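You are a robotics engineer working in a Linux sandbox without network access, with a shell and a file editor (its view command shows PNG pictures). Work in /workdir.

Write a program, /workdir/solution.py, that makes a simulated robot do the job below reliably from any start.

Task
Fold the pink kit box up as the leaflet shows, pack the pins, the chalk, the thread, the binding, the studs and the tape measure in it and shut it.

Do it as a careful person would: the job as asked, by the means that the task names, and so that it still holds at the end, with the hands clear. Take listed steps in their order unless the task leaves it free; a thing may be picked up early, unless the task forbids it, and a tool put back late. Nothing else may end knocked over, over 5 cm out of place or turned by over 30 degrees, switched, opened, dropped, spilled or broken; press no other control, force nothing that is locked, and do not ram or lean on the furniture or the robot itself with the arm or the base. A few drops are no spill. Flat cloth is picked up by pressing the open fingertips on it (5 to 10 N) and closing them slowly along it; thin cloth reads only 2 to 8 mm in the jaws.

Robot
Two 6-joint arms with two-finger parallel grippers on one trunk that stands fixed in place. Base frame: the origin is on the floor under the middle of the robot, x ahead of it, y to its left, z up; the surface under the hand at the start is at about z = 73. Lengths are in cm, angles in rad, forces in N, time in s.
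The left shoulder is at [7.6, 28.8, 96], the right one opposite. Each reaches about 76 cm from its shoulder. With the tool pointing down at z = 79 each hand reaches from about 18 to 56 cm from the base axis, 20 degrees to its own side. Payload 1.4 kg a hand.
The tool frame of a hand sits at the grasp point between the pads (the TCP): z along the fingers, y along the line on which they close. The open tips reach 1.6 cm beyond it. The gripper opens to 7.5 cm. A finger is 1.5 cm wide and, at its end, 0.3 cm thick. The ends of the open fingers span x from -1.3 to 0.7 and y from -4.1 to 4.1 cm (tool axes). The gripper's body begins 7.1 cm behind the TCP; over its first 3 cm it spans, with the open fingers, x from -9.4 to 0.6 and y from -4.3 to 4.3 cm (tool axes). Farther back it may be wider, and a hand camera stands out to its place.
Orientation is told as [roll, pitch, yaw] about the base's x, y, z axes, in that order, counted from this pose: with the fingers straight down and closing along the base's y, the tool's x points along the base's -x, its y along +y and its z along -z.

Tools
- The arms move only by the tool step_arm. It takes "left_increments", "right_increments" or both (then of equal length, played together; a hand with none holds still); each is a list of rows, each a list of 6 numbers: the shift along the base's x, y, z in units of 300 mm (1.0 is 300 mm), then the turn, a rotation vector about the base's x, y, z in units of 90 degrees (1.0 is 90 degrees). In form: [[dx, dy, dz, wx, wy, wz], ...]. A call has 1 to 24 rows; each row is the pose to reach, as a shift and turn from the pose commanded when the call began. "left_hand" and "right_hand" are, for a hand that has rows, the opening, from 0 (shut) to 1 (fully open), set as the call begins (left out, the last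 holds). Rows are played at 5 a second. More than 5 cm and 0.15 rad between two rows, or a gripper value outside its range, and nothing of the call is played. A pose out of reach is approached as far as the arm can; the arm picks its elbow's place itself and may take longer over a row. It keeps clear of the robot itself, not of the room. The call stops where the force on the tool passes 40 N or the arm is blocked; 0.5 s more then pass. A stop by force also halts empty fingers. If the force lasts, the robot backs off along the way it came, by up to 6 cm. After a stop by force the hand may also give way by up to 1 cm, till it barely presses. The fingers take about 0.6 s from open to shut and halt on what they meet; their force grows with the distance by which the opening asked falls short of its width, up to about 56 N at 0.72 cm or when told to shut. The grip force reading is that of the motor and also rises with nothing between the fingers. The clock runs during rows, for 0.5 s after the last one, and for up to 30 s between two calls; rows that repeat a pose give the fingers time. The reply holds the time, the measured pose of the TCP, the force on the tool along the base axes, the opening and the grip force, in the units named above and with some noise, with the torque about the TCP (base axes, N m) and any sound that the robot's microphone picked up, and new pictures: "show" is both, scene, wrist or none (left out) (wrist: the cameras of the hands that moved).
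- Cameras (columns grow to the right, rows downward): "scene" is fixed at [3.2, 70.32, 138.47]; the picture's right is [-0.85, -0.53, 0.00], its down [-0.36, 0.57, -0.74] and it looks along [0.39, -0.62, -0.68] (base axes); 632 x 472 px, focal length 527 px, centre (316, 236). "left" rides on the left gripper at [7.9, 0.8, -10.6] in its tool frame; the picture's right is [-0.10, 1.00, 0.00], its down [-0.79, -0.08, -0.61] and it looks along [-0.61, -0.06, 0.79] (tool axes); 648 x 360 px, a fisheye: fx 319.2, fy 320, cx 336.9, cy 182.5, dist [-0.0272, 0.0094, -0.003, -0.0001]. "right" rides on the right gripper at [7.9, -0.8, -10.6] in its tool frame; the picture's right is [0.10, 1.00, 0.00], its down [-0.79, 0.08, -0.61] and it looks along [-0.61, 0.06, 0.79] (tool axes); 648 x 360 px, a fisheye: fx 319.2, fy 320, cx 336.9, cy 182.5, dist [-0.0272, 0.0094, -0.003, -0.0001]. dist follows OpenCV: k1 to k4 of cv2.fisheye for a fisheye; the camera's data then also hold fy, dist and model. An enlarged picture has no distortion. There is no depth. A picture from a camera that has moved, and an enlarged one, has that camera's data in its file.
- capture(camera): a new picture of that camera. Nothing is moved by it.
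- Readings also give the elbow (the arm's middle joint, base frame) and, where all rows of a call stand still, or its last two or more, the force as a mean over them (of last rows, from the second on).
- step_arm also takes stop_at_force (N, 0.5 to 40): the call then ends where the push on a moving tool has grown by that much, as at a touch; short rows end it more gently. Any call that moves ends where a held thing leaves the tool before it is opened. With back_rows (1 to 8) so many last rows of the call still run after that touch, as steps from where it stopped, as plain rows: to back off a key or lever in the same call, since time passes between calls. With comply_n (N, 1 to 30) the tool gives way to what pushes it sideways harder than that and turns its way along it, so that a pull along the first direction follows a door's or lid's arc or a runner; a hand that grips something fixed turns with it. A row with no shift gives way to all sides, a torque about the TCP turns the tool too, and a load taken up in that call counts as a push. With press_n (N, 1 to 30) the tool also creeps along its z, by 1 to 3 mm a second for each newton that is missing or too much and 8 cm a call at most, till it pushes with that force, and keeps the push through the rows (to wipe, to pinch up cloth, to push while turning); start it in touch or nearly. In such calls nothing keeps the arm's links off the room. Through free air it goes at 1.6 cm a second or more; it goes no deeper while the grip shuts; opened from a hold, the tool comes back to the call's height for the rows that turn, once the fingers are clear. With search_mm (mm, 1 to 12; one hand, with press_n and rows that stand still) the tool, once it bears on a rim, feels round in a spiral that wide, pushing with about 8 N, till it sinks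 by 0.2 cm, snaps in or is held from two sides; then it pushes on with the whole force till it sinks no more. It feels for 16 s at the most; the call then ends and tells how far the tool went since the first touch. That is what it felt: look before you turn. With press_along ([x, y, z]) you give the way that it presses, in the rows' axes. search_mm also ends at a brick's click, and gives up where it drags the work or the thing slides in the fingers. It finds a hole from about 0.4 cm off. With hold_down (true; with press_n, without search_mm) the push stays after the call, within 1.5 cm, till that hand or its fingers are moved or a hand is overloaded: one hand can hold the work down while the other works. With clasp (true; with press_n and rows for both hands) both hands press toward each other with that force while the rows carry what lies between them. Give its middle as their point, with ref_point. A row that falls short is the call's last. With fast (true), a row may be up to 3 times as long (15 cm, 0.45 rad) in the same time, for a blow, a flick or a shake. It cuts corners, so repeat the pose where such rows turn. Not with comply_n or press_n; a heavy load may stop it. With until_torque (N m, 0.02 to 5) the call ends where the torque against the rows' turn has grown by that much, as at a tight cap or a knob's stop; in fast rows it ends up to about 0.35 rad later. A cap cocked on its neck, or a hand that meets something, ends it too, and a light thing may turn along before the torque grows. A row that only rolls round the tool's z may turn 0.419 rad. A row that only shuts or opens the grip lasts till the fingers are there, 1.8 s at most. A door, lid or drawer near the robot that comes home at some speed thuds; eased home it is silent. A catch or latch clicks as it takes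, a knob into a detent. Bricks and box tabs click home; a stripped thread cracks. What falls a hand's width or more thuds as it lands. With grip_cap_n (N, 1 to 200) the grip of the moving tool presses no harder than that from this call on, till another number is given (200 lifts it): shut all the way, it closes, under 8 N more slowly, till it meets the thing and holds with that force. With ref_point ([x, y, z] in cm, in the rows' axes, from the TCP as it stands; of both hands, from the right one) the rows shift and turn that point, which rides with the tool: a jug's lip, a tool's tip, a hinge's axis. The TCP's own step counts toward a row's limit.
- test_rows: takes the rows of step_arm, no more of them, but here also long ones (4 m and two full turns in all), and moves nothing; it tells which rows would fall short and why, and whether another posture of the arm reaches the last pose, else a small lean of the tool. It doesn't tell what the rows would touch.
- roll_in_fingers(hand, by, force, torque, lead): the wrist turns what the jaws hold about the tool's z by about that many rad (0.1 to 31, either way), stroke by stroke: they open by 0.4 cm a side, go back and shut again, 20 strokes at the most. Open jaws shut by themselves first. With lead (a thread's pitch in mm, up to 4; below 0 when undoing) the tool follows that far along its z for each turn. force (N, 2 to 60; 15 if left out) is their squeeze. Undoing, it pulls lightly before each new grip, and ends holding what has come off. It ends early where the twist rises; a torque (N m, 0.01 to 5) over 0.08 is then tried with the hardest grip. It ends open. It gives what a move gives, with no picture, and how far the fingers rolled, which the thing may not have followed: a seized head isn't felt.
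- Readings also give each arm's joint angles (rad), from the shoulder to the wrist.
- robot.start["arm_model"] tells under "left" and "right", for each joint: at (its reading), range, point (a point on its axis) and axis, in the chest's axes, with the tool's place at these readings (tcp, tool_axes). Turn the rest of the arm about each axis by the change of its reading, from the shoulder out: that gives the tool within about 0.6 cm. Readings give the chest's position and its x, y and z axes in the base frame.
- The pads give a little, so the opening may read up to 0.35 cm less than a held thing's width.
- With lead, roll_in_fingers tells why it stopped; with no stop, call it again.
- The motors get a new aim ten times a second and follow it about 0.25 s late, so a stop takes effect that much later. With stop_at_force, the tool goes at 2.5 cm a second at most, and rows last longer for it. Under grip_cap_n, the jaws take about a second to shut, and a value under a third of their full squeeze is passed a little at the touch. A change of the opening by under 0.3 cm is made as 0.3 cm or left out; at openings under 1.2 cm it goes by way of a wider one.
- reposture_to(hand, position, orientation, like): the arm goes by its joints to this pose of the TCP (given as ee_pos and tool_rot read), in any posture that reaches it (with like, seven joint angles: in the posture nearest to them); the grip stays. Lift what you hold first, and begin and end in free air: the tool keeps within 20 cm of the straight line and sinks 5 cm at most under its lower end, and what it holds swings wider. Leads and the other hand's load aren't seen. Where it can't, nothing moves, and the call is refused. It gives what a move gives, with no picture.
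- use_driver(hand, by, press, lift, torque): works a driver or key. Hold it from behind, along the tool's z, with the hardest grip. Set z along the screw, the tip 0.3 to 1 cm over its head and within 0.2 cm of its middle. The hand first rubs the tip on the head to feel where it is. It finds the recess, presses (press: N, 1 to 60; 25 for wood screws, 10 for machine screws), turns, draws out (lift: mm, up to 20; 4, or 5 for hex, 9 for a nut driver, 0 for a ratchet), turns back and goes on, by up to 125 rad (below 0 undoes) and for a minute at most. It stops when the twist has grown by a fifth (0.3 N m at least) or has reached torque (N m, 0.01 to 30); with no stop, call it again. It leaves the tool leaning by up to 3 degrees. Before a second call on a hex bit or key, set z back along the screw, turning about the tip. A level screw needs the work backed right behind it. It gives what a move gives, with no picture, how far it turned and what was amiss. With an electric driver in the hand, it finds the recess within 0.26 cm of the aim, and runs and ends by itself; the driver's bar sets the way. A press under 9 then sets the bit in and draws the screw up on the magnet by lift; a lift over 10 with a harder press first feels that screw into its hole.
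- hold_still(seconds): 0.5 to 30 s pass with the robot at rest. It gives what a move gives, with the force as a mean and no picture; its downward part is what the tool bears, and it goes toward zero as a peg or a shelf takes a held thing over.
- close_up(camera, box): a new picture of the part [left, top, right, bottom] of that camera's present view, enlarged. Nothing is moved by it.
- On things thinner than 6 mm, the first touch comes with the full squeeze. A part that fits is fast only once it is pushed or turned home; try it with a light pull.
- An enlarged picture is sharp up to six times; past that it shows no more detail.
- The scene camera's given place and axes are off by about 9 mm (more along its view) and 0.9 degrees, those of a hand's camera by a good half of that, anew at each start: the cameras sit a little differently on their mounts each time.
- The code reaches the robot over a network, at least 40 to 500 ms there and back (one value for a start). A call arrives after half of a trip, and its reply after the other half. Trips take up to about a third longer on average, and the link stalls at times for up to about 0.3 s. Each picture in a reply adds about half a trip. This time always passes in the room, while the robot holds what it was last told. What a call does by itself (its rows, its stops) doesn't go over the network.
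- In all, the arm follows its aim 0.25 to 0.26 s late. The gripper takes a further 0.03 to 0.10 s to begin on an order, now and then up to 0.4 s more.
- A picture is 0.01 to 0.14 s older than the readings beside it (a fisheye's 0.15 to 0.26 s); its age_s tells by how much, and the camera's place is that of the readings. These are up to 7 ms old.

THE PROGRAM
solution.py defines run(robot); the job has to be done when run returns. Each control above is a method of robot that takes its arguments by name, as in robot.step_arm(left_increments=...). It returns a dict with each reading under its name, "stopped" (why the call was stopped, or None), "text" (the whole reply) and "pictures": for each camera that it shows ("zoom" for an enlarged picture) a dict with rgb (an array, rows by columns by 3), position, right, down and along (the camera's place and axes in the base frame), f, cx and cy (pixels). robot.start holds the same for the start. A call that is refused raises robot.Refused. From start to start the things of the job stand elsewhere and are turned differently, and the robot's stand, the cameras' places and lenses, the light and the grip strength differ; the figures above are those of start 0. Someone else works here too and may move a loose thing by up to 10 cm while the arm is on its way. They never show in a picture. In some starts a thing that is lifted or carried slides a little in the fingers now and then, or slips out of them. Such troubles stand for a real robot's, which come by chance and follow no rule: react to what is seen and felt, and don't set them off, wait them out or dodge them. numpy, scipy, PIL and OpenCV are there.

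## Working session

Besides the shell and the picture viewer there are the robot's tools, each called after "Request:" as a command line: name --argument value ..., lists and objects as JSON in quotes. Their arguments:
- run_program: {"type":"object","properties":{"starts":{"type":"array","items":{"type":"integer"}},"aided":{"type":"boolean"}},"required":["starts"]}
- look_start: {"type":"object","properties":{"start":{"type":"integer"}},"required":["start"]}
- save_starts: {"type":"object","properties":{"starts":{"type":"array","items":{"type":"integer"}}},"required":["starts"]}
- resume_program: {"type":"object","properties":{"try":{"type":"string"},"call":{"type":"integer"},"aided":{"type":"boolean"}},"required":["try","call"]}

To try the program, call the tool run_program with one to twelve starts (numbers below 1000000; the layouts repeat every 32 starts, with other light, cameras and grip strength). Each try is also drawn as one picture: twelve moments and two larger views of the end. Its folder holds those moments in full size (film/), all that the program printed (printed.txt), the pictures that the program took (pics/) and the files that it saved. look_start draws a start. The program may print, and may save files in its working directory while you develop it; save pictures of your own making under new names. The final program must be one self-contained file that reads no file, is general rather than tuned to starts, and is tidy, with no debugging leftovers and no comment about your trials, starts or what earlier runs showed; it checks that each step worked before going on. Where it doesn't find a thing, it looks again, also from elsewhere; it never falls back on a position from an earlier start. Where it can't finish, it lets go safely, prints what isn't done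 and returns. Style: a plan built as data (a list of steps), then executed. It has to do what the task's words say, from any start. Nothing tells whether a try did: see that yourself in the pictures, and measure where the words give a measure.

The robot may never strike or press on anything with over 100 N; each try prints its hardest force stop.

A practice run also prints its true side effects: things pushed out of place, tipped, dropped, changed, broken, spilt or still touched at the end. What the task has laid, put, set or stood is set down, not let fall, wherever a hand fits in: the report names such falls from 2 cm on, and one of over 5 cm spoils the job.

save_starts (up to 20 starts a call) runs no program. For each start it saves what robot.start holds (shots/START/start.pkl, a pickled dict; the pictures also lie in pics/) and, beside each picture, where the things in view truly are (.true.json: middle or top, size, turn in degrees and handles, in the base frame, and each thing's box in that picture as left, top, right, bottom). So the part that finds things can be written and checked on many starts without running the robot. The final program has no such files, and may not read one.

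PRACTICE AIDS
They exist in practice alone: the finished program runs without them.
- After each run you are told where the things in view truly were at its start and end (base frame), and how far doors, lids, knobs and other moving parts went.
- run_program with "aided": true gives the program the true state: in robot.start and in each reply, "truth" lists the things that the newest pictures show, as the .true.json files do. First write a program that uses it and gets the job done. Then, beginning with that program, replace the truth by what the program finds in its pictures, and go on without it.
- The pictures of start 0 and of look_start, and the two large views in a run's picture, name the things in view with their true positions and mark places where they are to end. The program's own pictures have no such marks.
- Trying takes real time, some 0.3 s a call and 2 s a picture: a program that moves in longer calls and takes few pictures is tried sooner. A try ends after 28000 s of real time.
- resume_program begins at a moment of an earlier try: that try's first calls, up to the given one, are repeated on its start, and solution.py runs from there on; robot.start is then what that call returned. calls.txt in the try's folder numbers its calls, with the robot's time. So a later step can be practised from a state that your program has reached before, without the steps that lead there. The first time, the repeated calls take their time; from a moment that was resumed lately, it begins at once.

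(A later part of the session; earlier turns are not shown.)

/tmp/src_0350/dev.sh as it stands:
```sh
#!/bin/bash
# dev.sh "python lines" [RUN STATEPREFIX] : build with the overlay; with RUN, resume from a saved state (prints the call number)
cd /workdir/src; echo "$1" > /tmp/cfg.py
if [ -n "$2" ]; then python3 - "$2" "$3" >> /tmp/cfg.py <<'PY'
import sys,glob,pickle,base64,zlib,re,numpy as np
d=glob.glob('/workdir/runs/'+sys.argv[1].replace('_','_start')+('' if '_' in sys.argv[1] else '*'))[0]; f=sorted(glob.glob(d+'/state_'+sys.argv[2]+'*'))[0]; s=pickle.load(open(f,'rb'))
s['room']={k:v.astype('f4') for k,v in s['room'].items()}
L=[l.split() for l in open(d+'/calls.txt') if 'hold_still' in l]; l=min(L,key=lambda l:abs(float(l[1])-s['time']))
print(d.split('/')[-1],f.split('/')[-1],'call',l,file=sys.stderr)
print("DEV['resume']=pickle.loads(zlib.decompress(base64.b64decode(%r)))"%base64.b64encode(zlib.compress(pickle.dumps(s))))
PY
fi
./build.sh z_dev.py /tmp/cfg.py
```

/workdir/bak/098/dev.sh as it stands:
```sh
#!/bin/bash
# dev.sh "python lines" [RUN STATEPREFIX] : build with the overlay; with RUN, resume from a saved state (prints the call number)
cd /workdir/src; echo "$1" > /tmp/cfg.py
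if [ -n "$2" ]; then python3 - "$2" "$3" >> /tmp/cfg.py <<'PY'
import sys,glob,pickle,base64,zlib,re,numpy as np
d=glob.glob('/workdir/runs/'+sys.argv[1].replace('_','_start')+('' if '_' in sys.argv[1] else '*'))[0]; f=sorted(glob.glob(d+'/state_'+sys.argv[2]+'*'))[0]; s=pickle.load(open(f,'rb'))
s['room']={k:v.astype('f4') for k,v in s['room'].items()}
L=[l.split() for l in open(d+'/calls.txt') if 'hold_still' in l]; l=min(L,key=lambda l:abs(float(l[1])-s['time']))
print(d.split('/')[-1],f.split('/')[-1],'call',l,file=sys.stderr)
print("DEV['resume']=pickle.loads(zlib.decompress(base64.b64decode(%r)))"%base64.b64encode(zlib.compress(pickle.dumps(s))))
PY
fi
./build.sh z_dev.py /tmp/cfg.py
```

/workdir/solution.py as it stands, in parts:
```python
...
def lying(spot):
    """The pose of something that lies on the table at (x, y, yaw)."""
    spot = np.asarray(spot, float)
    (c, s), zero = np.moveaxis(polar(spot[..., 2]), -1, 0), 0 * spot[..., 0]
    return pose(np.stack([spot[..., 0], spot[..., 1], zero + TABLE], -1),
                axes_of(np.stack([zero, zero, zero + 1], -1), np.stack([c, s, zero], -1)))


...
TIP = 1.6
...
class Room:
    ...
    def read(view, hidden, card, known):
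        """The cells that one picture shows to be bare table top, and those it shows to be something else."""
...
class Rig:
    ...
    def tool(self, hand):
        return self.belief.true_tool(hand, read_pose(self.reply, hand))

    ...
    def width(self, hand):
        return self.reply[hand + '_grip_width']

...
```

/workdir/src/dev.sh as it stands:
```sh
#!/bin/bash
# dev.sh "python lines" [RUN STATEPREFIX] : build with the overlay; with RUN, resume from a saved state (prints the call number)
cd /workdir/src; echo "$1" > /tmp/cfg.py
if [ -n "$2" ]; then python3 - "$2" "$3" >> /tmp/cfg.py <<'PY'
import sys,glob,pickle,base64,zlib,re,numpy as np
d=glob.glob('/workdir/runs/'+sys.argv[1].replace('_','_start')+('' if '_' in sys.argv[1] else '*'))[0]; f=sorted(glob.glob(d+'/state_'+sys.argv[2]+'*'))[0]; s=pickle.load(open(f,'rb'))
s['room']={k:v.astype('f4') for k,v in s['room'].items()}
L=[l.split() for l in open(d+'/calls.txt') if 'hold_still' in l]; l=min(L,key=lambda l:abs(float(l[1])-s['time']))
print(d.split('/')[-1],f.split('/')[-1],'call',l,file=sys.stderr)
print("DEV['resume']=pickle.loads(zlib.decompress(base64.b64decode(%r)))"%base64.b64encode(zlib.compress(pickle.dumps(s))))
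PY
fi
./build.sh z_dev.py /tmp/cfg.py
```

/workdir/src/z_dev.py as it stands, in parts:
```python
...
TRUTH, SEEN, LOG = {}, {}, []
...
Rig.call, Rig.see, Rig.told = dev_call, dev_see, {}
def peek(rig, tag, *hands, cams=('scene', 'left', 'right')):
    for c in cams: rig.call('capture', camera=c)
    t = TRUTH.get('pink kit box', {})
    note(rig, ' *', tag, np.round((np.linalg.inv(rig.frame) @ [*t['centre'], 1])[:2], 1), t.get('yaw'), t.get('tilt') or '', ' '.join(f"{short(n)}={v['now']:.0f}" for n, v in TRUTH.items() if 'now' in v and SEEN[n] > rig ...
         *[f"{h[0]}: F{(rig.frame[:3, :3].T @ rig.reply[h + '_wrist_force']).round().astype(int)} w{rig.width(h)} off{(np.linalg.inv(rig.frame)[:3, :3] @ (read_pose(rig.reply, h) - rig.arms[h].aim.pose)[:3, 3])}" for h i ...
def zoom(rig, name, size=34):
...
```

```bash
cd /workdir && sed -n 1,75p src/b_box.py; sed -n 290,335p src/g_site.py
```

```text
# ---------------------------------------------------------------- the box

CARD = 0.3
HALF_LENGTH, HALF_WIDTH = 10.65, 8.16
WALL, TOP, INNER, LID, FLAP = 4.82, 0.66, 4.62, 15.24, 3.92


@dataclass(frozen=True)
class Panel:
    """A panel of the flat blank. Its frame has the floor's middle as origin and y toward the lid."""
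    parent: str
    hinge: tuple
    outward: tuple
    outline: tuple

    @property
    def length(self):
        return ((np.array(self.outline) - self.hinge) @ self.outward).max()

    @property
    def breadth(self):
        """Half the length of the edge that lies opposite the hinge."""
        corners = np.array(self.outline) - self.hinge
        return abs(corners[corners @ self.outward > self.length - 0.01] @ self.outward[::-1]).min()


def cut_blank():
    def both(*half):
        return half + tuple((-x, y) for x, y in half[::-1])

    blank = {
        'floor': Panel('', (0, 0), (0, 0), both((10.65, -8.16), (10.65, 8.16))),
        'front wall': Panel('floor', (0, -8.16), (0, -1), both((10.75, -12.98), (10.75, -8.16))),
        'wall top': Panel('front wall', (0, -12.98), (0, -1), both((10.35, -13.64), (10.35, -12.98))),
        'inner wall': Panel('wall top', (0, -13.64), (0, -1), both((10.15, -18.26), (10.35, -13.64))),
        'back wall': Panel('floor', (0, 8.16), (0, 1), both((10.68, 8.16), (10.68, 12.98))),
        'lid': Panel('back wall', (0, 12.98), (0, 1), both((10.2, 12.98), (10.2, 28.22))),
        'lid flap': Panel('lid', (0, 28.22), (0, 1), both((9.72, 28.22), (8.58, 32.14)))}
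    for s, side in ((-1, 'left '), (1, 'right ')):
        for name, parent, hinge, outward, outline in (
                ('side', 'floor', (10.65, 0), (1, 0), ((10.65, -7.82), (15.47, -7.82), (15.47, 7.82), (10.65, 7.82))),
                ('front ear', side + 'side', (13.1, -7.82), (0, -1),
                 ((10.93, -7.82), (10.93, -13.8), (14.35, -13.8), (15.29, -11.75), (15.29, -7.82))),
                ('back ear', side + 'side', (13.1, 7.82), (0, 1),
                 ((10.93, 7.82), (15.28, 7.82), (15.28, 11.35), (14.28, 13.33), (10.93, 13.33))),
                ('wing', 'lid', (10.2, 22), (1, 0), ((10.2, 13.4), (11.79, 14.12), (12.61, 15.04), (13.41, 16.27),
                                                     (14.22, 17.96), (14.22, 25.95), (10.2, 27.53)))):
            blank[side + name] = Panel(parent, (s * hinge[0], hinge[1]), (s * outward[0], outward[1]),
                                       tuple((s * x, y) for x, y in outline[::s]))
    return blank


BLANK = cut_blank()
PANELS = list(BLANK)
CREASES = PANELS[1:]


def rides_on(panel, crease):
    return bool(panel) and (panel == crease or rides_on(BLANK[panel].parent, crease))


RIDES = np.array([[rides_on(panel, crease) for crease in CREASES] for panel in PANELS])


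def solid(name):
    """A panel's faces (normal, offset, whether it is a bare cut) and points with directions along its rims."""
    creases = [p for n, p in BLANK.items() if p.parent and name in (n, p.parent)]
    faces, rims = [(*UP, CARD / 2, 0), (*-UP, CARD / 2, 0)], []
    corners = np.array(BLANK[name].outline)
    for a, b in zip(corners, np.roll(corners, -1, 0)):
        along, count = unit(b - a), int(norm(b - a) / 0.6)
        normal = np.array([along[1], -along[0]])
        cut = all(abs((a - p.hinge) @ p.outward) + abs((b - p.hinge) @ p.outward) > 0.01 for p in creases)
        faces.append((*normal, 0, normal @ a, cut))
        return ways

    def routes(self, handles):
        """A grid of free spots, and the cheapest route to each: nodes count the spots unheld, then held by each handle."""
        here = self.belief.spot
        offsets = np.stack(np.meshgrid(np.arange(-40, 41, 2), np.arange(-60, 61, 2), np.arange(-180, 180, 6), indexing='ij'), -1)
        spots, away = here + offsets, norm(offsets * (1, 1, 0.4))
        inside = (away == 0) | (spots[..., 0] > 18) & (norm(spots[..., :2] - SHOULDER['left'][:2]) < 66)
        leeway = np.full(inside.shape, -np.inf)
        leeway[inside] = self.leeway(spots[inside])
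        free = leeway > np.minimum(1.0, leeway[away == 0] - 0.8 + 0.15 * away)
        index = np.where(free, np.cumsum(free).reshape(free.shape) - 1, -1)
        spots, leeway, frames, count, start = spots[free], leeway[free], lying(spots[free]), free.sum(), index[away == 0][0]

        def links(starts, ends, efforts):
            return sparse.csr_matrix((efforts * np.ones(len(starts)), (starts, ends)), (count, count))

        moves = [m for m in product((-1, 0, 1), repeat=3) if m > (0, 0, 0)]
        padded = np.pad(np.pad(index, ((1, 1), (1, 1), (0, 0)), constant_values=-1), ((0, 0), (0, 0), (1, 1)), 'wrap')
        pairs = [np.c_[np.arange(count), np.roll(padded, np.negative(m), (0, 1, 2))[1:-1, 1:-1, 1:-1][free],
                       np.full(count, round(10 * norm(np.array(m) * (2, 2, 1.5))))] for m in moves]
        a, b, length = np.concatenate([pair[pair[:, 1] >= 0] for pair in pairs], dtype=np.int32).T
        blocks = [[links([], [], 0)] * (len(handles) + 1) for _ in range(len(handles) + 1)]
        for layer, way in enumerate(handles, 1):
            ease = self.rate(way, frames)
            strain = 1 + 2 * way.drawback + 0.8 * np.maximum(0, 4.2 - leeway) ** 2 + np.maximum(0, 1.5 - ease)
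            ok = (ease[a] > 0.4) & (ease[b] > 0.4) & (bool(way.choice) | (spots[a, 2] == spots[b, 2]))
            stops = np.flatnonzero(ease > 0.4)
            takes = stops[self.rate(Way(None, way.choice[1].aims() if way.choice else []), frames[stops]) > 0.25]
            slides = links(a[ok], b[ok], length[ok] / 40 * (strain[a[ok]] + strain[b[ok]]))
            blocks[layer][layer], blocks[layer][0] = slides + slides.T, links(stops, stops, 1)
            blocks[0][layer] = links(takes, takes, 60 if way.choice else 120)
        cost, came = dijkstra(sparse.bmat(blocks, 'csr'), indices=start, return_predecessors=True)
        return spots, cost[:count] + 8 * np.maximum(0, 4 - leeway) + 20 * np.maximum(0, FRONT + 1 - spots[:, 0]), came

    def best_spot(self, spots, cost, steps):
        """The worth and number of the spot that suits the first of these steps, and as many of the next as may be."""
        frames, angles = lying(spots), self.belief.angles
        ways, alive = steps[0].ways(self, angles), np.flatnonzero(np.isfinite(cost))
        worth = np.full(len(spots), -np.inf)
        worth[alive] = -cost[alive] - 500 * self.balked(steps[0], spots[alive])
        for k, step in enumerate(steps[:6]):
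            rating = self.rate_best(step.ways(self, angles), frames[alive])
            worth[alive] += np.interp(rating, (0, FIT, EASY), (0, 70, 90)) if k else merit(rating)
            alive, angles = alive[rating > 0.5 * FIT], {**angles, **step.outcome}
        best = -np.inf, None
```

```bash
cd /workdir && python3 - <<'E'
s=open('src/z_dev.py').read()
if 'loc{' not in s:
    s=s.replace("""w{rig.width(h)} off{""","""w{rig.width(h)} loc{true_local(rig, h)} off{""")
    s=s.replace("def peek(rig","def true_local(rig, h):\n    t = TRUTH['pink kit box']; return (np.linalg.inv(lying(np.array([*t['centre'][:2], t['yaw']]))) @ rig.tool(h) @ [0, 0, TIP, 1])[:3]\ndef peek(rig")
    open('src/z_dev.py','w').write(s)
E
src/dev.sh "DEV.update(trace=[7],hands=['left','right'],stop=9,cams=('scene','left','right'),only=('front wall','inner','top','back wall'))"
```

```text
2813 ../solution.py
```

Request:
run_program --starts '[292,324,356,388,420,196]' --aided true

```text
start 292: the program ran to its end; ended at 1665 s after 688 calls; force stops 16, the hardest at 44 N; side effects: none; picture: runs/127_start292/film.png
truly, at the start (base frame, cm): pink kit box middle [30.0, 17.3, 73.1], turned -55.0 degrees; pins middle [43.3, -11.4, 74.8], turned 114.0 degrees; pink kit box inside top [30.1, 17.4, 73.3], turned -55.0 degrees; chalk middle [48.6, 0.7, 74.7], turned 104.0 degrees; thread middle [60.3, -5.3, 74.8], turned 118.0 degrees; binding middle [57.0, 3.8, 74.8], turned 107.0 degrees; studs middle [40.1, -2.3, 74.8], turned 110.0 degrees; tape measure middle [51.7, -8.1, 74.8], turned 110.0 degrees; pink kit box back wall middle [38.7, 23.3, 73.1], turned to -0.0 degrees (shut 90.0, open 0.0); pink kit box right side middle [37.4, 6.5, 73.1], turned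 to 0.0 degrees (shut 90.0, open 0.0); pink kit box right back ear middle [46.0, 12.5, 73.1], turned to 0.0 degrees (shut 90.0, open 0.0); pink kit box front wall middle [21.2, 11.3, 73.1], turned to -0.0 degrees (shut 90.0, open 0.0); pink kit box right front ear middle [28.5, 0.4, 73.1], turned to -0.0 degrees (shut 90.0, open 0.0); pink kit box lid middle [47.0, 29.0, 73.1], turned to 0.0 degrees (shut 90.0, open 0.0); pink kit box wall top middle [19.0, 9.7, 73.1], turned to -0.0 degrees (shut 90.0, open 0.0); pink kit box left side middle [22.6, 28.1, 73.1], turned to 0.0 degrees (shut 90.0, open 0.0)
truly, at the end (base frame, cm): pink kit box middle [28.7, 32.2, 73.1], turned 164.0 degrees; pins middle [43.3, -11.4, 74.8], turned 114.0 degrees; pink kit box inside top [28.6, 32.1, 73.3], turned 164.0 degrees; chalk middle [48.6, 0.7, 74.7], turned 104.0 degrees; thread middle [60.3, -5.3, 74.8], turned 118.0 degrees; binding middle [57.0, 3.8, 74.8], turned 107.0 degrees; studs middle [40.1, -2.3, 74.8], turned 110.0 degrees; tape measure middle [51.7, -8.1, 74.8], turned 110.0 degrees; pink kit box left side middle [39.1, 29.3, 75.6], turned to 86.3 degrees (shut 90.0, open 0.0); pink kit box left front ear middle [38.4, 37.8, 75.7], turned to 86.5 degrees (shut 90.0, open 0.0); pink kit box left back ear middle [36.5, 19.1, 75.5], turned to -7.5 degrees (shut 90.0, open 0.0); pink kit box inner wall middle [32.2, 44.8, 77.0], turned to 63.9 degrees (shut 90.0, open 0.0); pink kit box front wall middle [31.5, 42.4, 73.7], turned to 13.1 degrees (shut 90.0, open 0.0); pink kit box wall top middle [32.2, 44.9, 74.4], turned to 22.1 degrees (shut 90.0, open 0.0); pink kit box right front ear middle [22.6, 42.2, 76.3], turned to 87.3 degrees (shut 90.0, open 0.0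); pink kit box back wall middle [25.8, 22.1, 73.2], turned to 0.0 degrees (shut 90.0, open 0.0)
truly, parts that move: pink kit box back wall turns from 90 (shut) to 0 (open) degrees: -0 at the start, -1.8 to 3.7 on the way, 0 at the end; pink kit box right side turns from 90 (shut) to 0 (open) degrees: 0 at the start, 0 to 143.7 on the way, 72.2 at the end; pink kit box right back ear turns from 90 (shut) to 0 (open) degrees: 0 at the start, -17.6 to 0.2 on the way, -4.7 at the end; pink kit box front wall turns from 90 (shut) to 0 (open) degrees: -0 at the start, -0.4 to 95.4 on the way, 13.1 at the end; pink kit box right front ear turns from 90 (shut) to 0 (open) degrees: -0 at the start, -17.2 to 154.6 on the way, 87.3 at the end; pink kit box lid turns from 90 (shut) to 0 (open) degrees: 0 at the start, -0.1 to 1.6 on the way, -0 at the end; pink kit box wall top turns from 90 (shut) to 0 (open) degrees: -0 at the start, -0.6 to 53.9 on the way, 22.1 at the end; pink kit box left side turns from 90 (shut) to 0 (open) degrees: 0 at the start, 0 to 144.3 on the way, 86.3 at the end
While lifting the left side: stopped in row 9 (left hand): the force on the tool passed its limit at 40 N (the readings are from after the stop); the commanded pose is now the measured one
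While locking the inner wall: the arm fell short
Not done: locking the inner wall, turning in the right back ear, turning in the left back ear, lifting the right wing, folding the right wing, lifting the left wing, folding the left wing, lifting the lid flap, folding the lid flap, turning in the right back ear, turning in the left back ear, fetching the pins, packing the pins, fetching the chalk, packing the chalk, fetching the thread, packing the thread, fetching the binding, packing the binding, fetching the studs, packing the studs, fetching the tape measure, packing the tape measure, lifting the right wing, folding the right wing, lifting the left wing, folding the left wing, lifting the lid flap, folding the lid flap, squaring the back ears, raising the back wall, shutting the lid
cpu 217

start 324: the program ran to its end; ended at 1936 s after 798 calls; force stops 1, the hardest at 40 N; side effects: none; picture: runs/127_start324/film.png
truly, at the start (base frame, cm): pink kit box middle [30.0, 17.3, 73.1], turned -55.0 degrees; pins middle [43.3, -11.4, 74.8], turned 114.0 degrees; pink kit box inside top [30.1, 17.4, 73.3], turned -55.0 degrees; chalk middle [48.6, 0.7, 74.7], turned 104.0 degrees; thread middle [60.3, -5.3, 74.8], turned 118.0 degrees; binding middle [57.0, 3.8, 74.8], turned 107.0 degrees; studs middle [40.1, -2.3, 74.8], turned 110.0 degrees; tape measure middle [51.7, -8.1, 74.8], turned 110.0 degrees; pink kit box back wall middle [38.7, 23.3, 73.1], turned to -0.0 degrees (shut 90.0, open 0.0); pink kit box left side middle [22.6, 28.1, 73.1], turned to 0.0 degrees (shut 90.0, open 0.0); pink kit box left back ear middle [31.2, 34.0, 73.1], turned to 0.0 degrees (shut 90.0, open 0.0); pink kit box right side middle [37.4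, 6.5, 73.1], turned to 0.0 degrees (shut 90.0, open 0.0); pink kit box front wall middle [21.2, 11.3, 73.1], turned to -0.0 degrees (shut 90.0, open 0.0); pink kit box right back ear middle [46.0, 12.5, 73.1], turned to 0.0 degrees (shut 90.0, open 0.0); pink kit box lid middle [47.0, 29.0, 73.1], turned to 0.0 degrees (shut 90.0, open 0.0); pink kit box wall top middle [19.0, 9.7, 73.1], turned to -0.0 degrees (shut 90.0, open 0.0)
truly, at the end (base frame, cm): pink kit box middle [34.5, 24.6, 73.1], turned 70.0 degrees; pins middle [43.3, -11.4, 74.8], turned 114.0 degrees; pink kit box inside top [34.3, 24.6, 73.3], turned 70.0 degrees; chalk middle [48.6, 0.7, 74.7], turned 104.0 degrees; thread middle [60.3, -5.3, 74.8], turned 118.0 degrees; binding middle [57.0, 3.8, 74.8], turned 107.0 degrees; studs middle [40.1, -2.3, 74.8], turned 110.0 degrees; tape measure middle [51.7, -8.1, 74.8], turned 110.0 degrees; pink kit box wall top middle [41.8, 21.9, 78.0], turned to 86.6 degrees (shut 90.0, open 0.0); pink kit box left side middle [30.8, 14.5, 75.6], turned to 89.1 degrees (shut 90.0, open 0.0); pink kit box left back ear middle [20.8, 17.7, 75.5], turned to -9.0 degrees (shut 90.0, open 0.0); pink kit box left front ear middle [39.2, 14.6, 75.6], turned to 89.6 degrees (shut 90.0, open 0.0); pink kit box back wall middle [24.5, 28.2, 73.2], turned to 0.1 degrees (shut 90.0, open 0.0); pink kit box inner wall middle [41.5, 22.0, 75.6], turned to 92.5 degrees (shut 90.0, open 0.0); pink kit box front wall middle [42.2, 21.8, 75.6], turned to 89.4 degrees (shut 90.0, open 0.0); pink kit box right side middle [38.1, 34.6, 75.6], turned to 89.1 degrees (shut 90.0, open 0.0)
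truly, parts that move: pink kit box back wall turns from 90 (shut) to 0 (open) degrees: -0 at the start, -1.4 to 3.1 on the way, 0.1 at the end; pink kit box left side turns from 90 (shut) to 0 (open) degrees: 0 at the start, 0 to 145.2 on the way, 89.1 at the end; pink kit box left back ear turns from 90 (shut) to 0 (open) degrees: 0 at the start, -21.7 to 0.2 on the way, -9 at the end; pink kit box right side turns from 90 (shut) to 0 (open) degrees: 0 at the start, 0 to 144.2 on the way, 89.1 at the end; pink kit box front wall turns from 90 (shut) to 0 (open) degrees: -0 at the start, -0.3 to 90.6 on the way, 89.4 at the end; pink kit box right back ear turns from 90 (shut) to 0 (open) degrees: 0 at the start, -19 to 0.3 on the way, -7.3 at the end; pink kit box lid turns from 90 (shut) to 0 (open) degrees: 0 at the start, -0.1 to 1.2 on the way, -0.1 at the end; pink kit box wall top turns from 90 (shut) to 0 (open) degrees: -0 at the start, -2.2 to 88.1 on the way, 86.6 at the end
While lifting the right side: stopped in row 9 (left hand): the force on the tool passed its limit at 40 N (the readings are from after the stop); the commanded pose is now the measured one
stopped
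cpu 172

start 356: the program ran to its end; ended at 1341 s after 734 calls; force stops 0; side effects: none; picture: runs/127_start356/film.png
truly, at the start (base frame, cm): pink kit box middle [30.0, 17.3, 73.1], turned -55.0 degrees; pins middle [43.3, -11.4, 74.8], turned 114.0 degrees; pink kit box inside top [30.1, 17.4, 73.3], turned -55.0 degrees; chalk middle [48.6, 0.7, 74.7], turned 104.0 degrees; thread middle [60.3, -5.3, 74.8], turned 118.0 degrees; binding middle [57.0, 3.8, 74.8], turned 107.0 degrees; studs middle [40.1, -2.3, 74.8], turned 110.0 degrees; tape measure middle [51.7, -8.1, 74.8], turned 110.0 degrees; pink kit box front wall middle [21.2, 11.3, 73.1], turned to -0.0 degrees (shut 90.0, open 0.0); pink kit box right side middle [37.4, 6.5, 73.1], turned to 0.0 degrees (shut 90.0, open 0.0); pink kit box wall top middle [19.0, 9.7, 73.1], turned to -0.0 degrees (shut 90.0, open 0.0); pink kit box right front ear middle [28.5, 0.4, 73.1], turned to -0.0 degrees (shut 90.0, open 0.0); pink kit box back wall middle [38.7, 23.3, 73.1], turned to -0.0 degrees (shut 90.0, open 0.0); pink kit box inner wall middle [16.8, 8.2, 73.1], turned to -0.0 degrees (shut 90.0, open 0.0); pink kit box right back ear middle [46.0, 12.5, 73.1], turned to 0.0 degrees (shut 90.0, open 0.0); pink kit box left side middle [22.6, 28.1, 73.1], turned to 0.0 degrees (shut 90.0, open 0.0)
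truly, at the end (base frame, cm): pink kit box middle [33.8, 25.2, 73.1], turned 76.0 degrees; pins middle [43.3, -11.4, 74.8], turned 114.0 degrees; pink kit box inside top [33.6, 25.2, 73.3], turned 76.0 degrees; chalk middle [48.6, 0.7, 74.7], turned 104.0 degrees; thread middle [60.3, -5.3, 74.8], turned 118.0 degrees; binding middle [57.0, 3.8, 74.8], turned 107.0 degrees; studs middle [40.1, -2.3, 74.8], turned 110.0 degrees; tape measure middle [51.7, -8.1, 74.8], turned 110.0 degrees; pink kit box left side middle [31.2, 14.8, 75.6], turned to 89.1 degrees (shut 90.0, open 0.0); pink kit box wall top middle [41.4, 23.3, 78.0], turned to 87.0 degrees (shut 90.0, open 0.0); pink kit box left front ear middle [39.5, 15.8, 75.6], turned to 89.6 degrees (shut 90.0, open 0.0); pink kit box left back ear middle [21.0, 17.0, 75.5], turned to -7.8 degrees (shut 90.0, open 0.0); pink kit box back wall middle [23.5, 27.7, 73.2], turned to 0.0 degrees (shut 90.0, open 0.0); pink kit box inner wall middle [41.0, 23.4, 75.6], turned to 92.1 degrees (shut 90.0, open 0.0); pink kit box front wall middle [41.7, 23.2, 75.6], turned to 89.4 degrees (shut 90.0, open 0.0); pink kit box right side middle [36.4, 35.6, 75.6], turned to 89.1 degrees (shut 90.0, open 0.0)
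truly, parts that move: pink kit box front wall turns from 90 (shut) to 0 (open) degrees: -0 at the start, -0.2 to 90.6 on the way, 89.4 at the end; pink kit box right side turns from 90 (shut) to 0 (open) degrees: 0 at the start, 0 to 143.7 on the way, 89.1 at the end; pink kit box wall top turns from 90 (shut) to 0 (open) degrees: -0 at the start, -2.7 to 88.3 on the way, 87 at the end; pink kit box right front ear turns from 90 (shut) to 0 (open) degrees: -0 at the start, -17.4 to 154.5 on the way, 89.6 at the end; pink kit box back wall turns from 90 (shut) to 0 (open) degrees: -0 at the start, -1.4 to 5.5 on the way, 0 at the end; pink kit box inner wall turns from 90 (shut) to 0 (open) degrees: -0 at the start, -0 to 131 on the way, 92.1 at the end; pink kit box right back ear turns from 90 (shut) to 0 (open) degrees: 0 at the start, -17.8 to 0.2 on the way, -5.1 at the end; pink kit box left side turns from 90 (shut) to 0 (open) degrees: 0 at the start, 0 to 145.4 on the way, 89.1 at the end
While raising the front wall: the arm fell short
stopped
cpu 135

start 388: the program ran to its end; ended at 1101 s after 433 calls; force stops 0; side effects: none; picture: runs/127_start388/film.png
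truly, at the start (base frame, cm): pink kit box middle [30.0, 17.3, 73.1], turned -55.0 degrees; pins middle [43.3, -11.4, 74.8], turned 114.0 degrees; pink kit box inside top [30.1, 17.4, 73.3], turned -55.0 degrees; chalk middle [48.6, 0.7, 74.7], turned 104.0 degrees; thread middle [60.3, -5.3, 74.8], turned 118.0 degrees; binding middle [57.0, 3.8, 74.8], turned 107.0 degrees; studs middle [40.1, -2.3, 74.8], turned 110.0 degrees; tape measure middle [51.7, -8.1, 74.8], turned 110.0 degrees; pink kit box back wall middle [38.7, 23.3, 73.1], turned to -0.0 degrees (shut 90.0, open 0.0); pink kit box right side middle [37.4, 6.5, 73.1], turned to 0.0 degrees (shut 90.0, open 0.0); pink kit box right back ear middle [46.0, 12.5, 73.1], turned to 0.0 degrees (shut 90.0, open 0.0); pink kit box front wall middle [21.2, 11.3, 73.1], turned to -0.0 degrees (shut 90.0, open 0.0); pink kit box lid middle [47.0, 29.0, 73.1], turned to 0.0 degrees (shut 90.0, open 0.0); pink kit box left side middle [22.6, 28.1, 73.1], turned to 0.0 degrees (shut 90.0, open 0.0); pink kit box left back ear middle [31.2, 34.0, 73.1], turned to 0.0 degrees (shut 90.0, open 0.0); pink kit box wall top middle [19.0, 9.7, 73.1], turned to -0.0 degrees (shut 90.0, open 0.0)
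truly, at the end (base frame, cm): pink kit box middle [27.1, 34.2, 73.1], turned 174.0 degrees; pins middle [43.3, -11.4, 74.8], turned 114.0 degrees; pink kit box inside top [27.1, 34.0, 73.3], turned 174.0 degrees; chalk middle [48.6, 0.7, 74.7], turned 104.0 degrees; thread middle [60.3, -5.3, 74.8], turned 118.0 degrees; binding middle [57.0, 3.8, 74.8], turned 107.0 degrees; studs middle [40.1, -2.3, 74.8], turned 110.0 degrees; tape measure middle [51.7, -8.1, 74.8], turned 110.0 degrees; pink kit box wall top middle [27.9, 42.0, 78.0], turned to 85.6 degrees (shut 90.0, open 0.0); pink kit box back wall middle [26.0, 23.7, 73.2], turned to 0.1 degrees (shut 90.0, open 0.0); pink kit box right front ear middle [20.2, 42.8, 75.6], turned to 89.6 degrees (shut 90.0, open 0.0); pink kit box inner wall middle [27.8, 41.6, 75.6], turned to 93.5 degrees (shut 90.0, open 0.0); pink kit box front wall middle [27.9, 42.4, 75.6], turned to 89.4 degrees (shut 90.0, open 0.0); pink kit box right side middle [16.5, 35.3, 75.6], turned to 89.1 degrees (shut 90.0, open 0.0); pink kit box left side middle [37.7, 33.1, 75.6], turned to 89.1 degrees (shut 90.0, open 0.0); pink kit box right back ear middle [15.1, 24.9, 75.5], turned to -6.6 degrees (shut 90.0, open 0.0)
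truly, parts that move: pink kit box back wall turns from 90 (shut) to 0 (open) degrees: -0 at the start, -1.3 to 0.6 on the way, 0.1 at the end; pink kit box right side turns from 90 (shut) to 0 (open) degrees: 0 at the start, 0 to 143.8 on the way, 89.1 at the end; pink kit box right back ear turns from 90 (shut) to 0 (open) degrees: 0 at the start, -18 to 0.2 on the way, -6.6 at the end; pink kit box front wall turns from 90 (shut) to 0 (open) degrees: -0 at the start, -0.2 to 90.6 on the way, 89.4 at the end; pink kit box lid turns from 90 (shut) to 0 (open) degrees: 0 at the start, -0.3 to 1.1 on the way, -0 at the end; pink kit box left side turns from 90 (shut) to 0 (open) degrees: 0 at the start, 0 to 145 on the way, 89.1 at the end; pink kit box left back ear turns from 90 (shut) to 0 (open) degrees: 0 at the start, -21.1 to 0.2 on the way, -8.8 at the end; pink kit box wall top turns from 90 (shut) to 0 (open) degrees: -0 at the start, -2 to 86.5 on the way, 85.6 at the end
stopped
cpu 99

start 420: the program ran to its end; ended at 1432 s after 646 calls; force stops 1, the hardest at 40 N; side effects: none; picture: runs/127_start420/film.png
truly, at the start (base frame, cm): pink kit box middle [30.0, 17.3, 73.1], turned -55.0 degrees; pins middle [43.3, -11.4, 74.8], turned 114.0 degrees; pink kit box inside top [30.1, 17.4, 73.3], turned -55.0 degrees; chalk middle [48.6, 0.7, 74.7], turned 104.0 degrees; thread middle [60.3, -5.3, 74.8], turned 118.0 degrees; binding middle [57.0, 3.8, 74.8], turned 107.0 degrees; studs middle [40.1, -2.3, 74.8], turned 110.0 degrees; tape measure middle [51.7, -8.1, 74.8], turned 110.0 degrees; pink kit box back wall middle [38.7, 23.3, 73.1], turned to -0.0 degrees (shut 90.0, open 0.0); pink kit box right side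 middle [37.4, 6.5, 73.1], turned to 0.0 degrees (shut 90.0, open 0.0); pink kit box right back ear middle [46.0, 12.5, 73.1], turned to 0.0 degrees (shut 90.0, open 0.0); pink kit box left side middle [22.6, 28.1, 73.1], turned to 0.0 degrees (shut 90.0, open 0.0); pink kit box left back ear middle [31.2, 34.0, 73.1], turned to 0.0 degrees (shut 90.0, open 0.0); pink kit box front wall middle [21.2, 11.3, 73.1], turned to -0.0 degrees (shut 90.0, open 0.0); pink kit box lid middle [47.0, 29.0, 73.1], turned to 0.0 degrees (shut 90.0, open 0.0); pink kit box wall top middle [19.0, 9.7, 73.1], turned to -0.0 degrees (shut 90.0, open 0.0)
truly, at the end (base frame, cm): pink kit box middle [34.1, 31.7, 73.1], turned 87.0 degrees; pins middle [43.3, -11.4, 74.8], turned 114.0 degrees; pink kit box inside top [33.9, 31.7, 73.3], turned 87.0 degrees; chalk middle [48.6, 0.7, 74.7], turned 104.0 degrees; thread middle [60.3, -5.3, 74.8], turned 118.0 degrees; binding middle [57.0, 3.8, 74.8], turned 107.0 degrees; tape measure middle [51.7, -8.1, 74.8], turned 110.0 degrees; pink kit box wall top middle [41.9, 31.3, 78.0], turned to 86.1 degrees (shut 90.0, open 0.0); pink kit box left side middle [33.5, 21.0, 75.6], turned to 89.1 degrees (shut 90.0, open 0.0); pink kit box left back ear middle [23.0, 21.1, 75.5], turned to -9.2 degrees (shut 90.0, open 0.0); pink kit box right front ear middle [42.3, 39.0, 75.6], turned to 89.6 degrees (shut 90.0, open 0.0); pink kit box back wall middle [23.5, 32.2, 73.2], turned to 0.0 degrees (shut 90.0, open 0.0); pink kit box inner wall middle [41.5, 31.3, 75.6], turned to 93.0 degrees (shut 90.0, open 0.0); pink kit box front wall middle [42.2, 31.3, 75.6], turned to 89.4 degrees (shut 90.0, open 0.0); pink kit box right side middle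 [34.6, 42.4, 75.6], turned to 89.1 degrees (shut 90.0, open 0.0); pink kit box left front ear middle [41.5, 23.5, 75.6], turned to 89.6 degrees (shut 90.0, open 0.0)
truly, parts that move: pink kit box back wall turns from 90 (shut) to 0 (open) degrees: -0 at the start, -1.2 to 2.7 on the way, 0 at the end; pink kit box right side turns from 90 (shut) to 0 (open) degrees: 0 at the start, 0 to 143.8 on the way, 89.1 at the end; pink kit box right back ear turns from 90 (shut) to 0 (open) degrees: 0 at the start, -18 to 0.3 on the way, -6.4 at the end; pink kit box left side turns from 90 (shut) to 0 (open) degrees: 0 at the start, 0 to 145.3 on the way, 89.1 at the end; pink kit box left back ear turns from 90 (shut) to 0 (open) degrees: 0 at the start, -21.8 to 0.1 on the way, -9.2 at the end; pink kit box front wall turns from 90 (shut) to 0 (open) degrees: -0 at the start, -0.2 to 90.6 on the way, 89.4 at the end; pink kit box lid turns from 90 (shut) to 0 (open) degrees: 0 at the start, -0.1 to 1.3 on the way, -0.1 at the end; pink kit box wall top turns from 90 (shut) to 0 (open) degrees: -0 at the start, -2.4 to 87.1 on the way, 86.1 at the end
While lifting the left side: stopped in row 1 (left hand): the force on the tool passed its limit at 40 N (the readings are from after the stop); the commanded pose is now the measured one
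stopped
cpu 161

start 196: the program ran to its end; ended at 1481 s after 671 calls; force stops 2, the hardest at 44 N; side effects: none; picture: runs/127_start196/film.png
truly, at the start (base frame, cm): pink kit box middle [30.0, 17.3, 73.1], turned -55.0 degrees; pins middle [43.3, -11.4, 74.8], turned 114.0 degrees; pink kit box inside top [30.1, 17.4, 73.3], turned -55.0 degrees; chalk middle [48.6, 0.7, 74.7], turned 104.0 degrees; thread middle [60.3, -5.3, 74.8], turned 118.0 degrees; binding middle [57.0, 3.8, 74.8], turned 107.0 degrees; studs middle [40.1, -2.3, 74.8], turned 110.0 degrees; tape measure middle [51.7, -8.1, 74.8], turned 110.0 degrees; pink kit box back wall middle [38.7, 23.3, 73.1], turned to -0.0 degrees (shut 90.0, open 0.0); pink kit box right back ear middle [46.0, 12.5, 73.1], turned to 0.0 degrees (shut 90.0, open 0.0); pink kit box lid middle [47.0, 29.0, 73.1], turned to 0.0 degrees (shut 90.0, open 0.0); pink kit box right side middle [37.4, 6.5, 73.1], turned to 0.0 degrees (shut 90.0, open 0.0); pink kit box left back ear middle [31.2, 34.0, 73.1], turned to 0.0 degrees (shut 90.0, open 0.0); pink kit box right lid wing middle [54.0, 19.2, 73.1], turned to 0.0 degrees (shut 90.0, open 0.0); pink kit box left side middle [22.6, 28.1, 73.1], turned to 0.0 degrees (shut 90.0, open 0.0); pink kit box right front ear middle [28.5, 0.4, 73.1], turned to -0.0 degrees (shut 90.0, open 0.0)
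truly, at the end (base frame, cm): pink kit box middle [31.7, 29.8, 73.1], turned 102.0 degrees; pins middle [43.3, -11.4, 74.8], turned 114.0 degrees; pink kit box inside top [31.6, 29.8, 73.3], turned 102.0 degrees; chalk middle [48.6, 0.7, 74.7], turned 104.0 degrees; thread middle [60.3, -5.3, 74.8], turned 118.0 degrees; binding middle [57.0, 3.8, 74.8], turned 107.0 degrees; studs middle [40.1, -2.3, 74.8], turned 110.0 degrees; tape measure middle [51.7, -8.1, 74.8], turned 110.0 degrees; pink kit box back wall middle [21.4, 27.7, 73.2], turned to 0.0 degrees (shut 90.0, open 0.0); pink kit box left side middle [33.9, 19.3, 75.6], turned to 89.0 degrees (shut 90.0, open 0.0); pink kit box wall top middle [39.4, 31.4, 78.0], turned to 85.3 degrees (shut 90.0, open 0.0); pink kit box left back ear middle [23.7, 16.8, 75.5], turned to -8.2 degrees (shut 90.0, open 0.0); pink kit box right front ear middle [37.8, 39.0, 75.6], turned to 89.6 degrees (shut 90.0, open 0.0); pink kit box inner wall middle [39.0, 31.3, 75.7], turned to 93.9 degrees (shut 90.0, open 0.0); pink kit box front wall middle [39.7, 31.5, 75.6], turned to 89.4 degrees (shut 90.0, open 0.0); pink kit box right side middle [29.6, 40.3, 75.6], turned to 89.0 degrees (shut 90.0, open 0.0)
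truly, parts that move: pink kit box back wall turns from 90 (shut) to 0 (open) degrees: -0 at the start, -1.8 to 2.7 on the way, 0 at the end; pink kit box right back ear turns from 90 (shut) to 0 (open) degrees: 0 at the start, -18.9 to 0.2 on the way, -7.2 at the end; pink kit box lid turns from 90 (shut) to 0 (open) degrees: 0 at the start, -0.6 to 1.7 on the way, -0 at the end; pink kit box right side turns from 90 (shut) to 0 (open) degrees: 0 at the start, 0 to 144.2 on the way, 89 at the end; pink kit box left back ear turns from 90 (shut) to 0 (open) degrees: 0 at the start, -20.2 to 0.3 on the way, -8.2 at the end; pink kit box right lid wing turns from 90 (shut) to 0 (open) degrees: 0 at the start, 0 to 1.3 on the way, 1.1 at the end; pink kit box left side turns from 90 (shut) to 0 (open) degrees: 0 at the start, 0 to 144.7 on the way, 89 at the end; pink kit box right front ear turns from 90 (shut) to 0 (open) degrees: -0 at the start, -18.6 to 154.6 on the way, 89.6 at the end
While raising the front wall: stopped in row 12 (left hand): the force on the tool passed its limit at 41 N (the readings are from after the stop); the commanded pose is now the measured one
While raising the front wall: stopped in row 12 (left hand): the force on the tool passed its limit at 44 N (the readings are from after the stop); the commanded pose is now the measured one
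While locking the inner wall: the arm fell short
stopped
cpu 148
```

```bash
cd /workdir && cp bak/final_123.py solution.py; awk '/== 7 /{on=1} on' runs/127_start292/detail.txt | grep -v -E "lift:|take:|hold:.*w0.0.* r: F\[ *-?[0-9] +-?[0-9] +-?[0-9]\]" | sed -e 's/  */ /g' -e 's/the force on the tool passed its limit/F/' -e 's/(the readings.*//' | cut -c1-220 | head -80
```

```text
858 == 7 raising the front wall ([0.0, -13.6], 1, -20) 1.2
870 see r 0.91 (27,35,-178) e[0.9 0.5 0.8]
872 * hold:1507 [0.9 0.5] -179.0 bw=-0 l: F[0 0 0] w3.04 loc[-15.1 5.4 33.6] off[0.2 0.1 0.1] r: F[-2 -2 0] w0.0 loc[3. 4.1 1.8] off[-0. 0.1 -0.3]
878 * hold:1509 [0.9 0.5] -179.0 bw=0 fw=0 l: F[ 0 -1 0] w3.04 loc[-15.1 5.4 33.6] off[0.2 0.1 0.1] r: F[ 1 2 12] w0.0 loc[ 3. 4.3 -0.1] off[ 0. 0.2 -0.4]
883 see l 0.83 (27,35,-178) e[0.9 0.4 1. ]
894 * perf:1890 [0.8 0.5] -179.0 bw=0 fw=79 wt=2 iw=20 l: F[-1 -9 1] w0.22 loc[-1. -8.5 9. ] off[-0.4 -0.4 0.1] r: F[ 0 2 12] w0.0 loc[ 3.1 4.3 -0.1] off[-0. 0.3 -0.4]
905 * wait10 [0.8 0.5] -180.0 bw=0 fw=79 wt=2 iw=20 l: F[ 0 -8 -1] w0.22 loc[-0.9 -8.5 9. ] off[-0.4 -0.4 0.1]
908 * perf:1892 [0.8 0.5] -179.0 bw=0 fw=48 wt=2 iw=22 l: F[ 0 3 -2] w0.22 loc[ -0.8 -13.3 7.7] off[-0.3 -0.3 0. ] r: F[-1 -2 8] w0.0 loc[ 3.1 4.2 -0.1] off[-0. 0.2 -0.4]
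909 * perf:1893 [0.8 0.5] -179.0 bw=0 fw=44 wt=1 iw=21 l: F[0 0 0] w3.01 loc[ -0.7 -13.3 7.6] off[-0.1 -0.3 -0.1] r: F[ 1 1 10] w0.0 loc[ 3.1 4.2 -0.1] off[-0. 0.2 -0.4]
912 * perf:1894 [0.8 0.5] -179.0 bw=0 fw=44 wt=1 iw=21 l: F[ 0 0 -2] w3.01 loc[ 1.4 -14.7 13.1] off[-0.1 0.1 0. ] r: F[ 2 3 11] w0.0 loc[ 3.1 4.2 -0.2] off[-0. 0.2 -0.4]
915 see lr 0.91 (27,35,-178) e[0.8 0.4 0.7] fw=44/44
919 == 8 locking the inner wall ([5.0, -8.2], 1, 0) 0.9
927 see r 0.86 (27,35,-179) e[0.8 0.5 0.2]
938 see l 1.00 (27,35,-179) e[0.8 0.4 0.4] iw=23/21
970 STOP stopped in row 3 (left hand): F at 41 N 
976 STOP stopped in row 13 (left hand): F at 42 N 
981 STOP stopped in row 12 (left hand): F at 44 N 
987 STOP stopped in row 13 (left hand): F at 42 N 
992 STOP stopped in row 12 (left hand): F at 42 N 
998 STOP stopped in row 12 (left hand): F at 42 N 
1004 STOP stopped in row 12 (left hand): F at 43 N 
1025 see lrs 0.85 MENDED (27,31,174) e[ 1.2 0.2 -0.2] fw=53/55 wt=38/28 iw=15/24 ls=82/78 rs=85/79
1064 == 8 locking the inner wall ([5.0, -8.2], 1, 0) 0.8
1071 see r 0.81 (27,31,174) e[ 1.2 0.3 -0.2] wt=37/28 iw=15/24
1082 see l 0.85 (27,31,174) e[1.1 0.2 0.1] wt=37/28 iw=15/24
1102 STOP stopped in row 10 (left hand): F at 43 N 
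1108 STOP stopped in row 14 (left hand): F at 42 N 
1114 STOP stopped in row 15 (left hand): F at 41 N 
1120 STOP stopped in row 17 (left hand): F at 42 N 
1127 STOP stopped in row 17 (left hand): F at 42 N 
1146 STOP stopped in row 2 (left hand): F at 43 N 
1153 STOP stopped in row 20 (left hand): F at 42 N 
1160 STOP stopped in row 18 (left hand): F at 44 N 
1163 STOP stopped in row 10 (right hand): the arm was blocked (hand on something outside); the commanded pose is now the measured one []
1180 see lrs 0.88 !fw2/14 (27,31,176) e[ 1.3 0.3 -0. ] fw=43/44 wt=28/29 iw=60/57 ls=89/86 rs=89/86
1184 == 8 locking the inner wall ([5.0, -8.2], 1, 0) 0.8
1191 see r 0.77 (27,31,176) e[1.2 0.4 0.1]
1201 see l 0.82 (27,31,176) e[1.1 0.3 0.4]
1252 STOP None ["left hand out of reach, approached as far as the arm can: row 1 (row 1: the arm can't take that pose from this posture; short by 0.0 cm and 0.052 rad)"]
While locking the inner wall: the arm fell short
1318 see llrrs 0.77 (27,31,177) e[1. 0.2 0.7] fw=21/17 wt=33/29 iw=77/80 ls=95/94 lfe=93/94
1324 == 8 locking the inner wall ([5.0, -8.2], 1, 0) 0.8
1334 see r 0.87 !iw14/29 (27,31,177) e[1. 0.3 0.9] rs=86/82
1346 see l 0.88 MENDED (27,31,177) e[1. 0.3 0.8] ls=86/86 lfe=89/88
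1416 see lrs 0.89 MENDED (28,32,172) e[1. 0.2 0.3] fw=16/13 wt=30/24 iw=62/72 ls=91/94 lfe=92/94 lbe=-15/-8 rs=90/79
1438 == 8 locking the inner wall ([5.0, -8.2], 1, 0) 0.8
1445 see r 0.78 !iw11/26 (28,32,172) e[0.9 0.2 0.1] lbe=-14/-8 rs=83/79
1457 see l 0.90 (28,32,172) e[ 0.7 0.4 -0.2] iw=65/72 ls=90/86 lfe=92/88
1526 see lrs 0.92 MENDED (29,32,168) e[0.8 0.2 0.5] fw=12/13 iw=60/64 ls=86/86 lbe=-7/-8 rbe=-10/-6?
1550 == 8 locking the inner wall ([5.0, -8.2], 1, 0) 1.1
1556 see r 0.87 (29,32,168) e[0.9 0.2 0.4] rs=79/76
1567 see l 0.97 (29,32,168) e[0.9 0.3 0.3]
1636 see lrs 0.96 MENDED (29,32,165) e[0.7 0.2 0.9] wt=26/22 lfe=87/88? lbe=-3/-8 rs=74/72
Not done: locking the inner wall, turning in the right back ear, turning in the left back ear, lifting the right wing, folding the right wing, lifting the left wing, folding the left wing, lifting the lid flap, folding t
cpu 217
```

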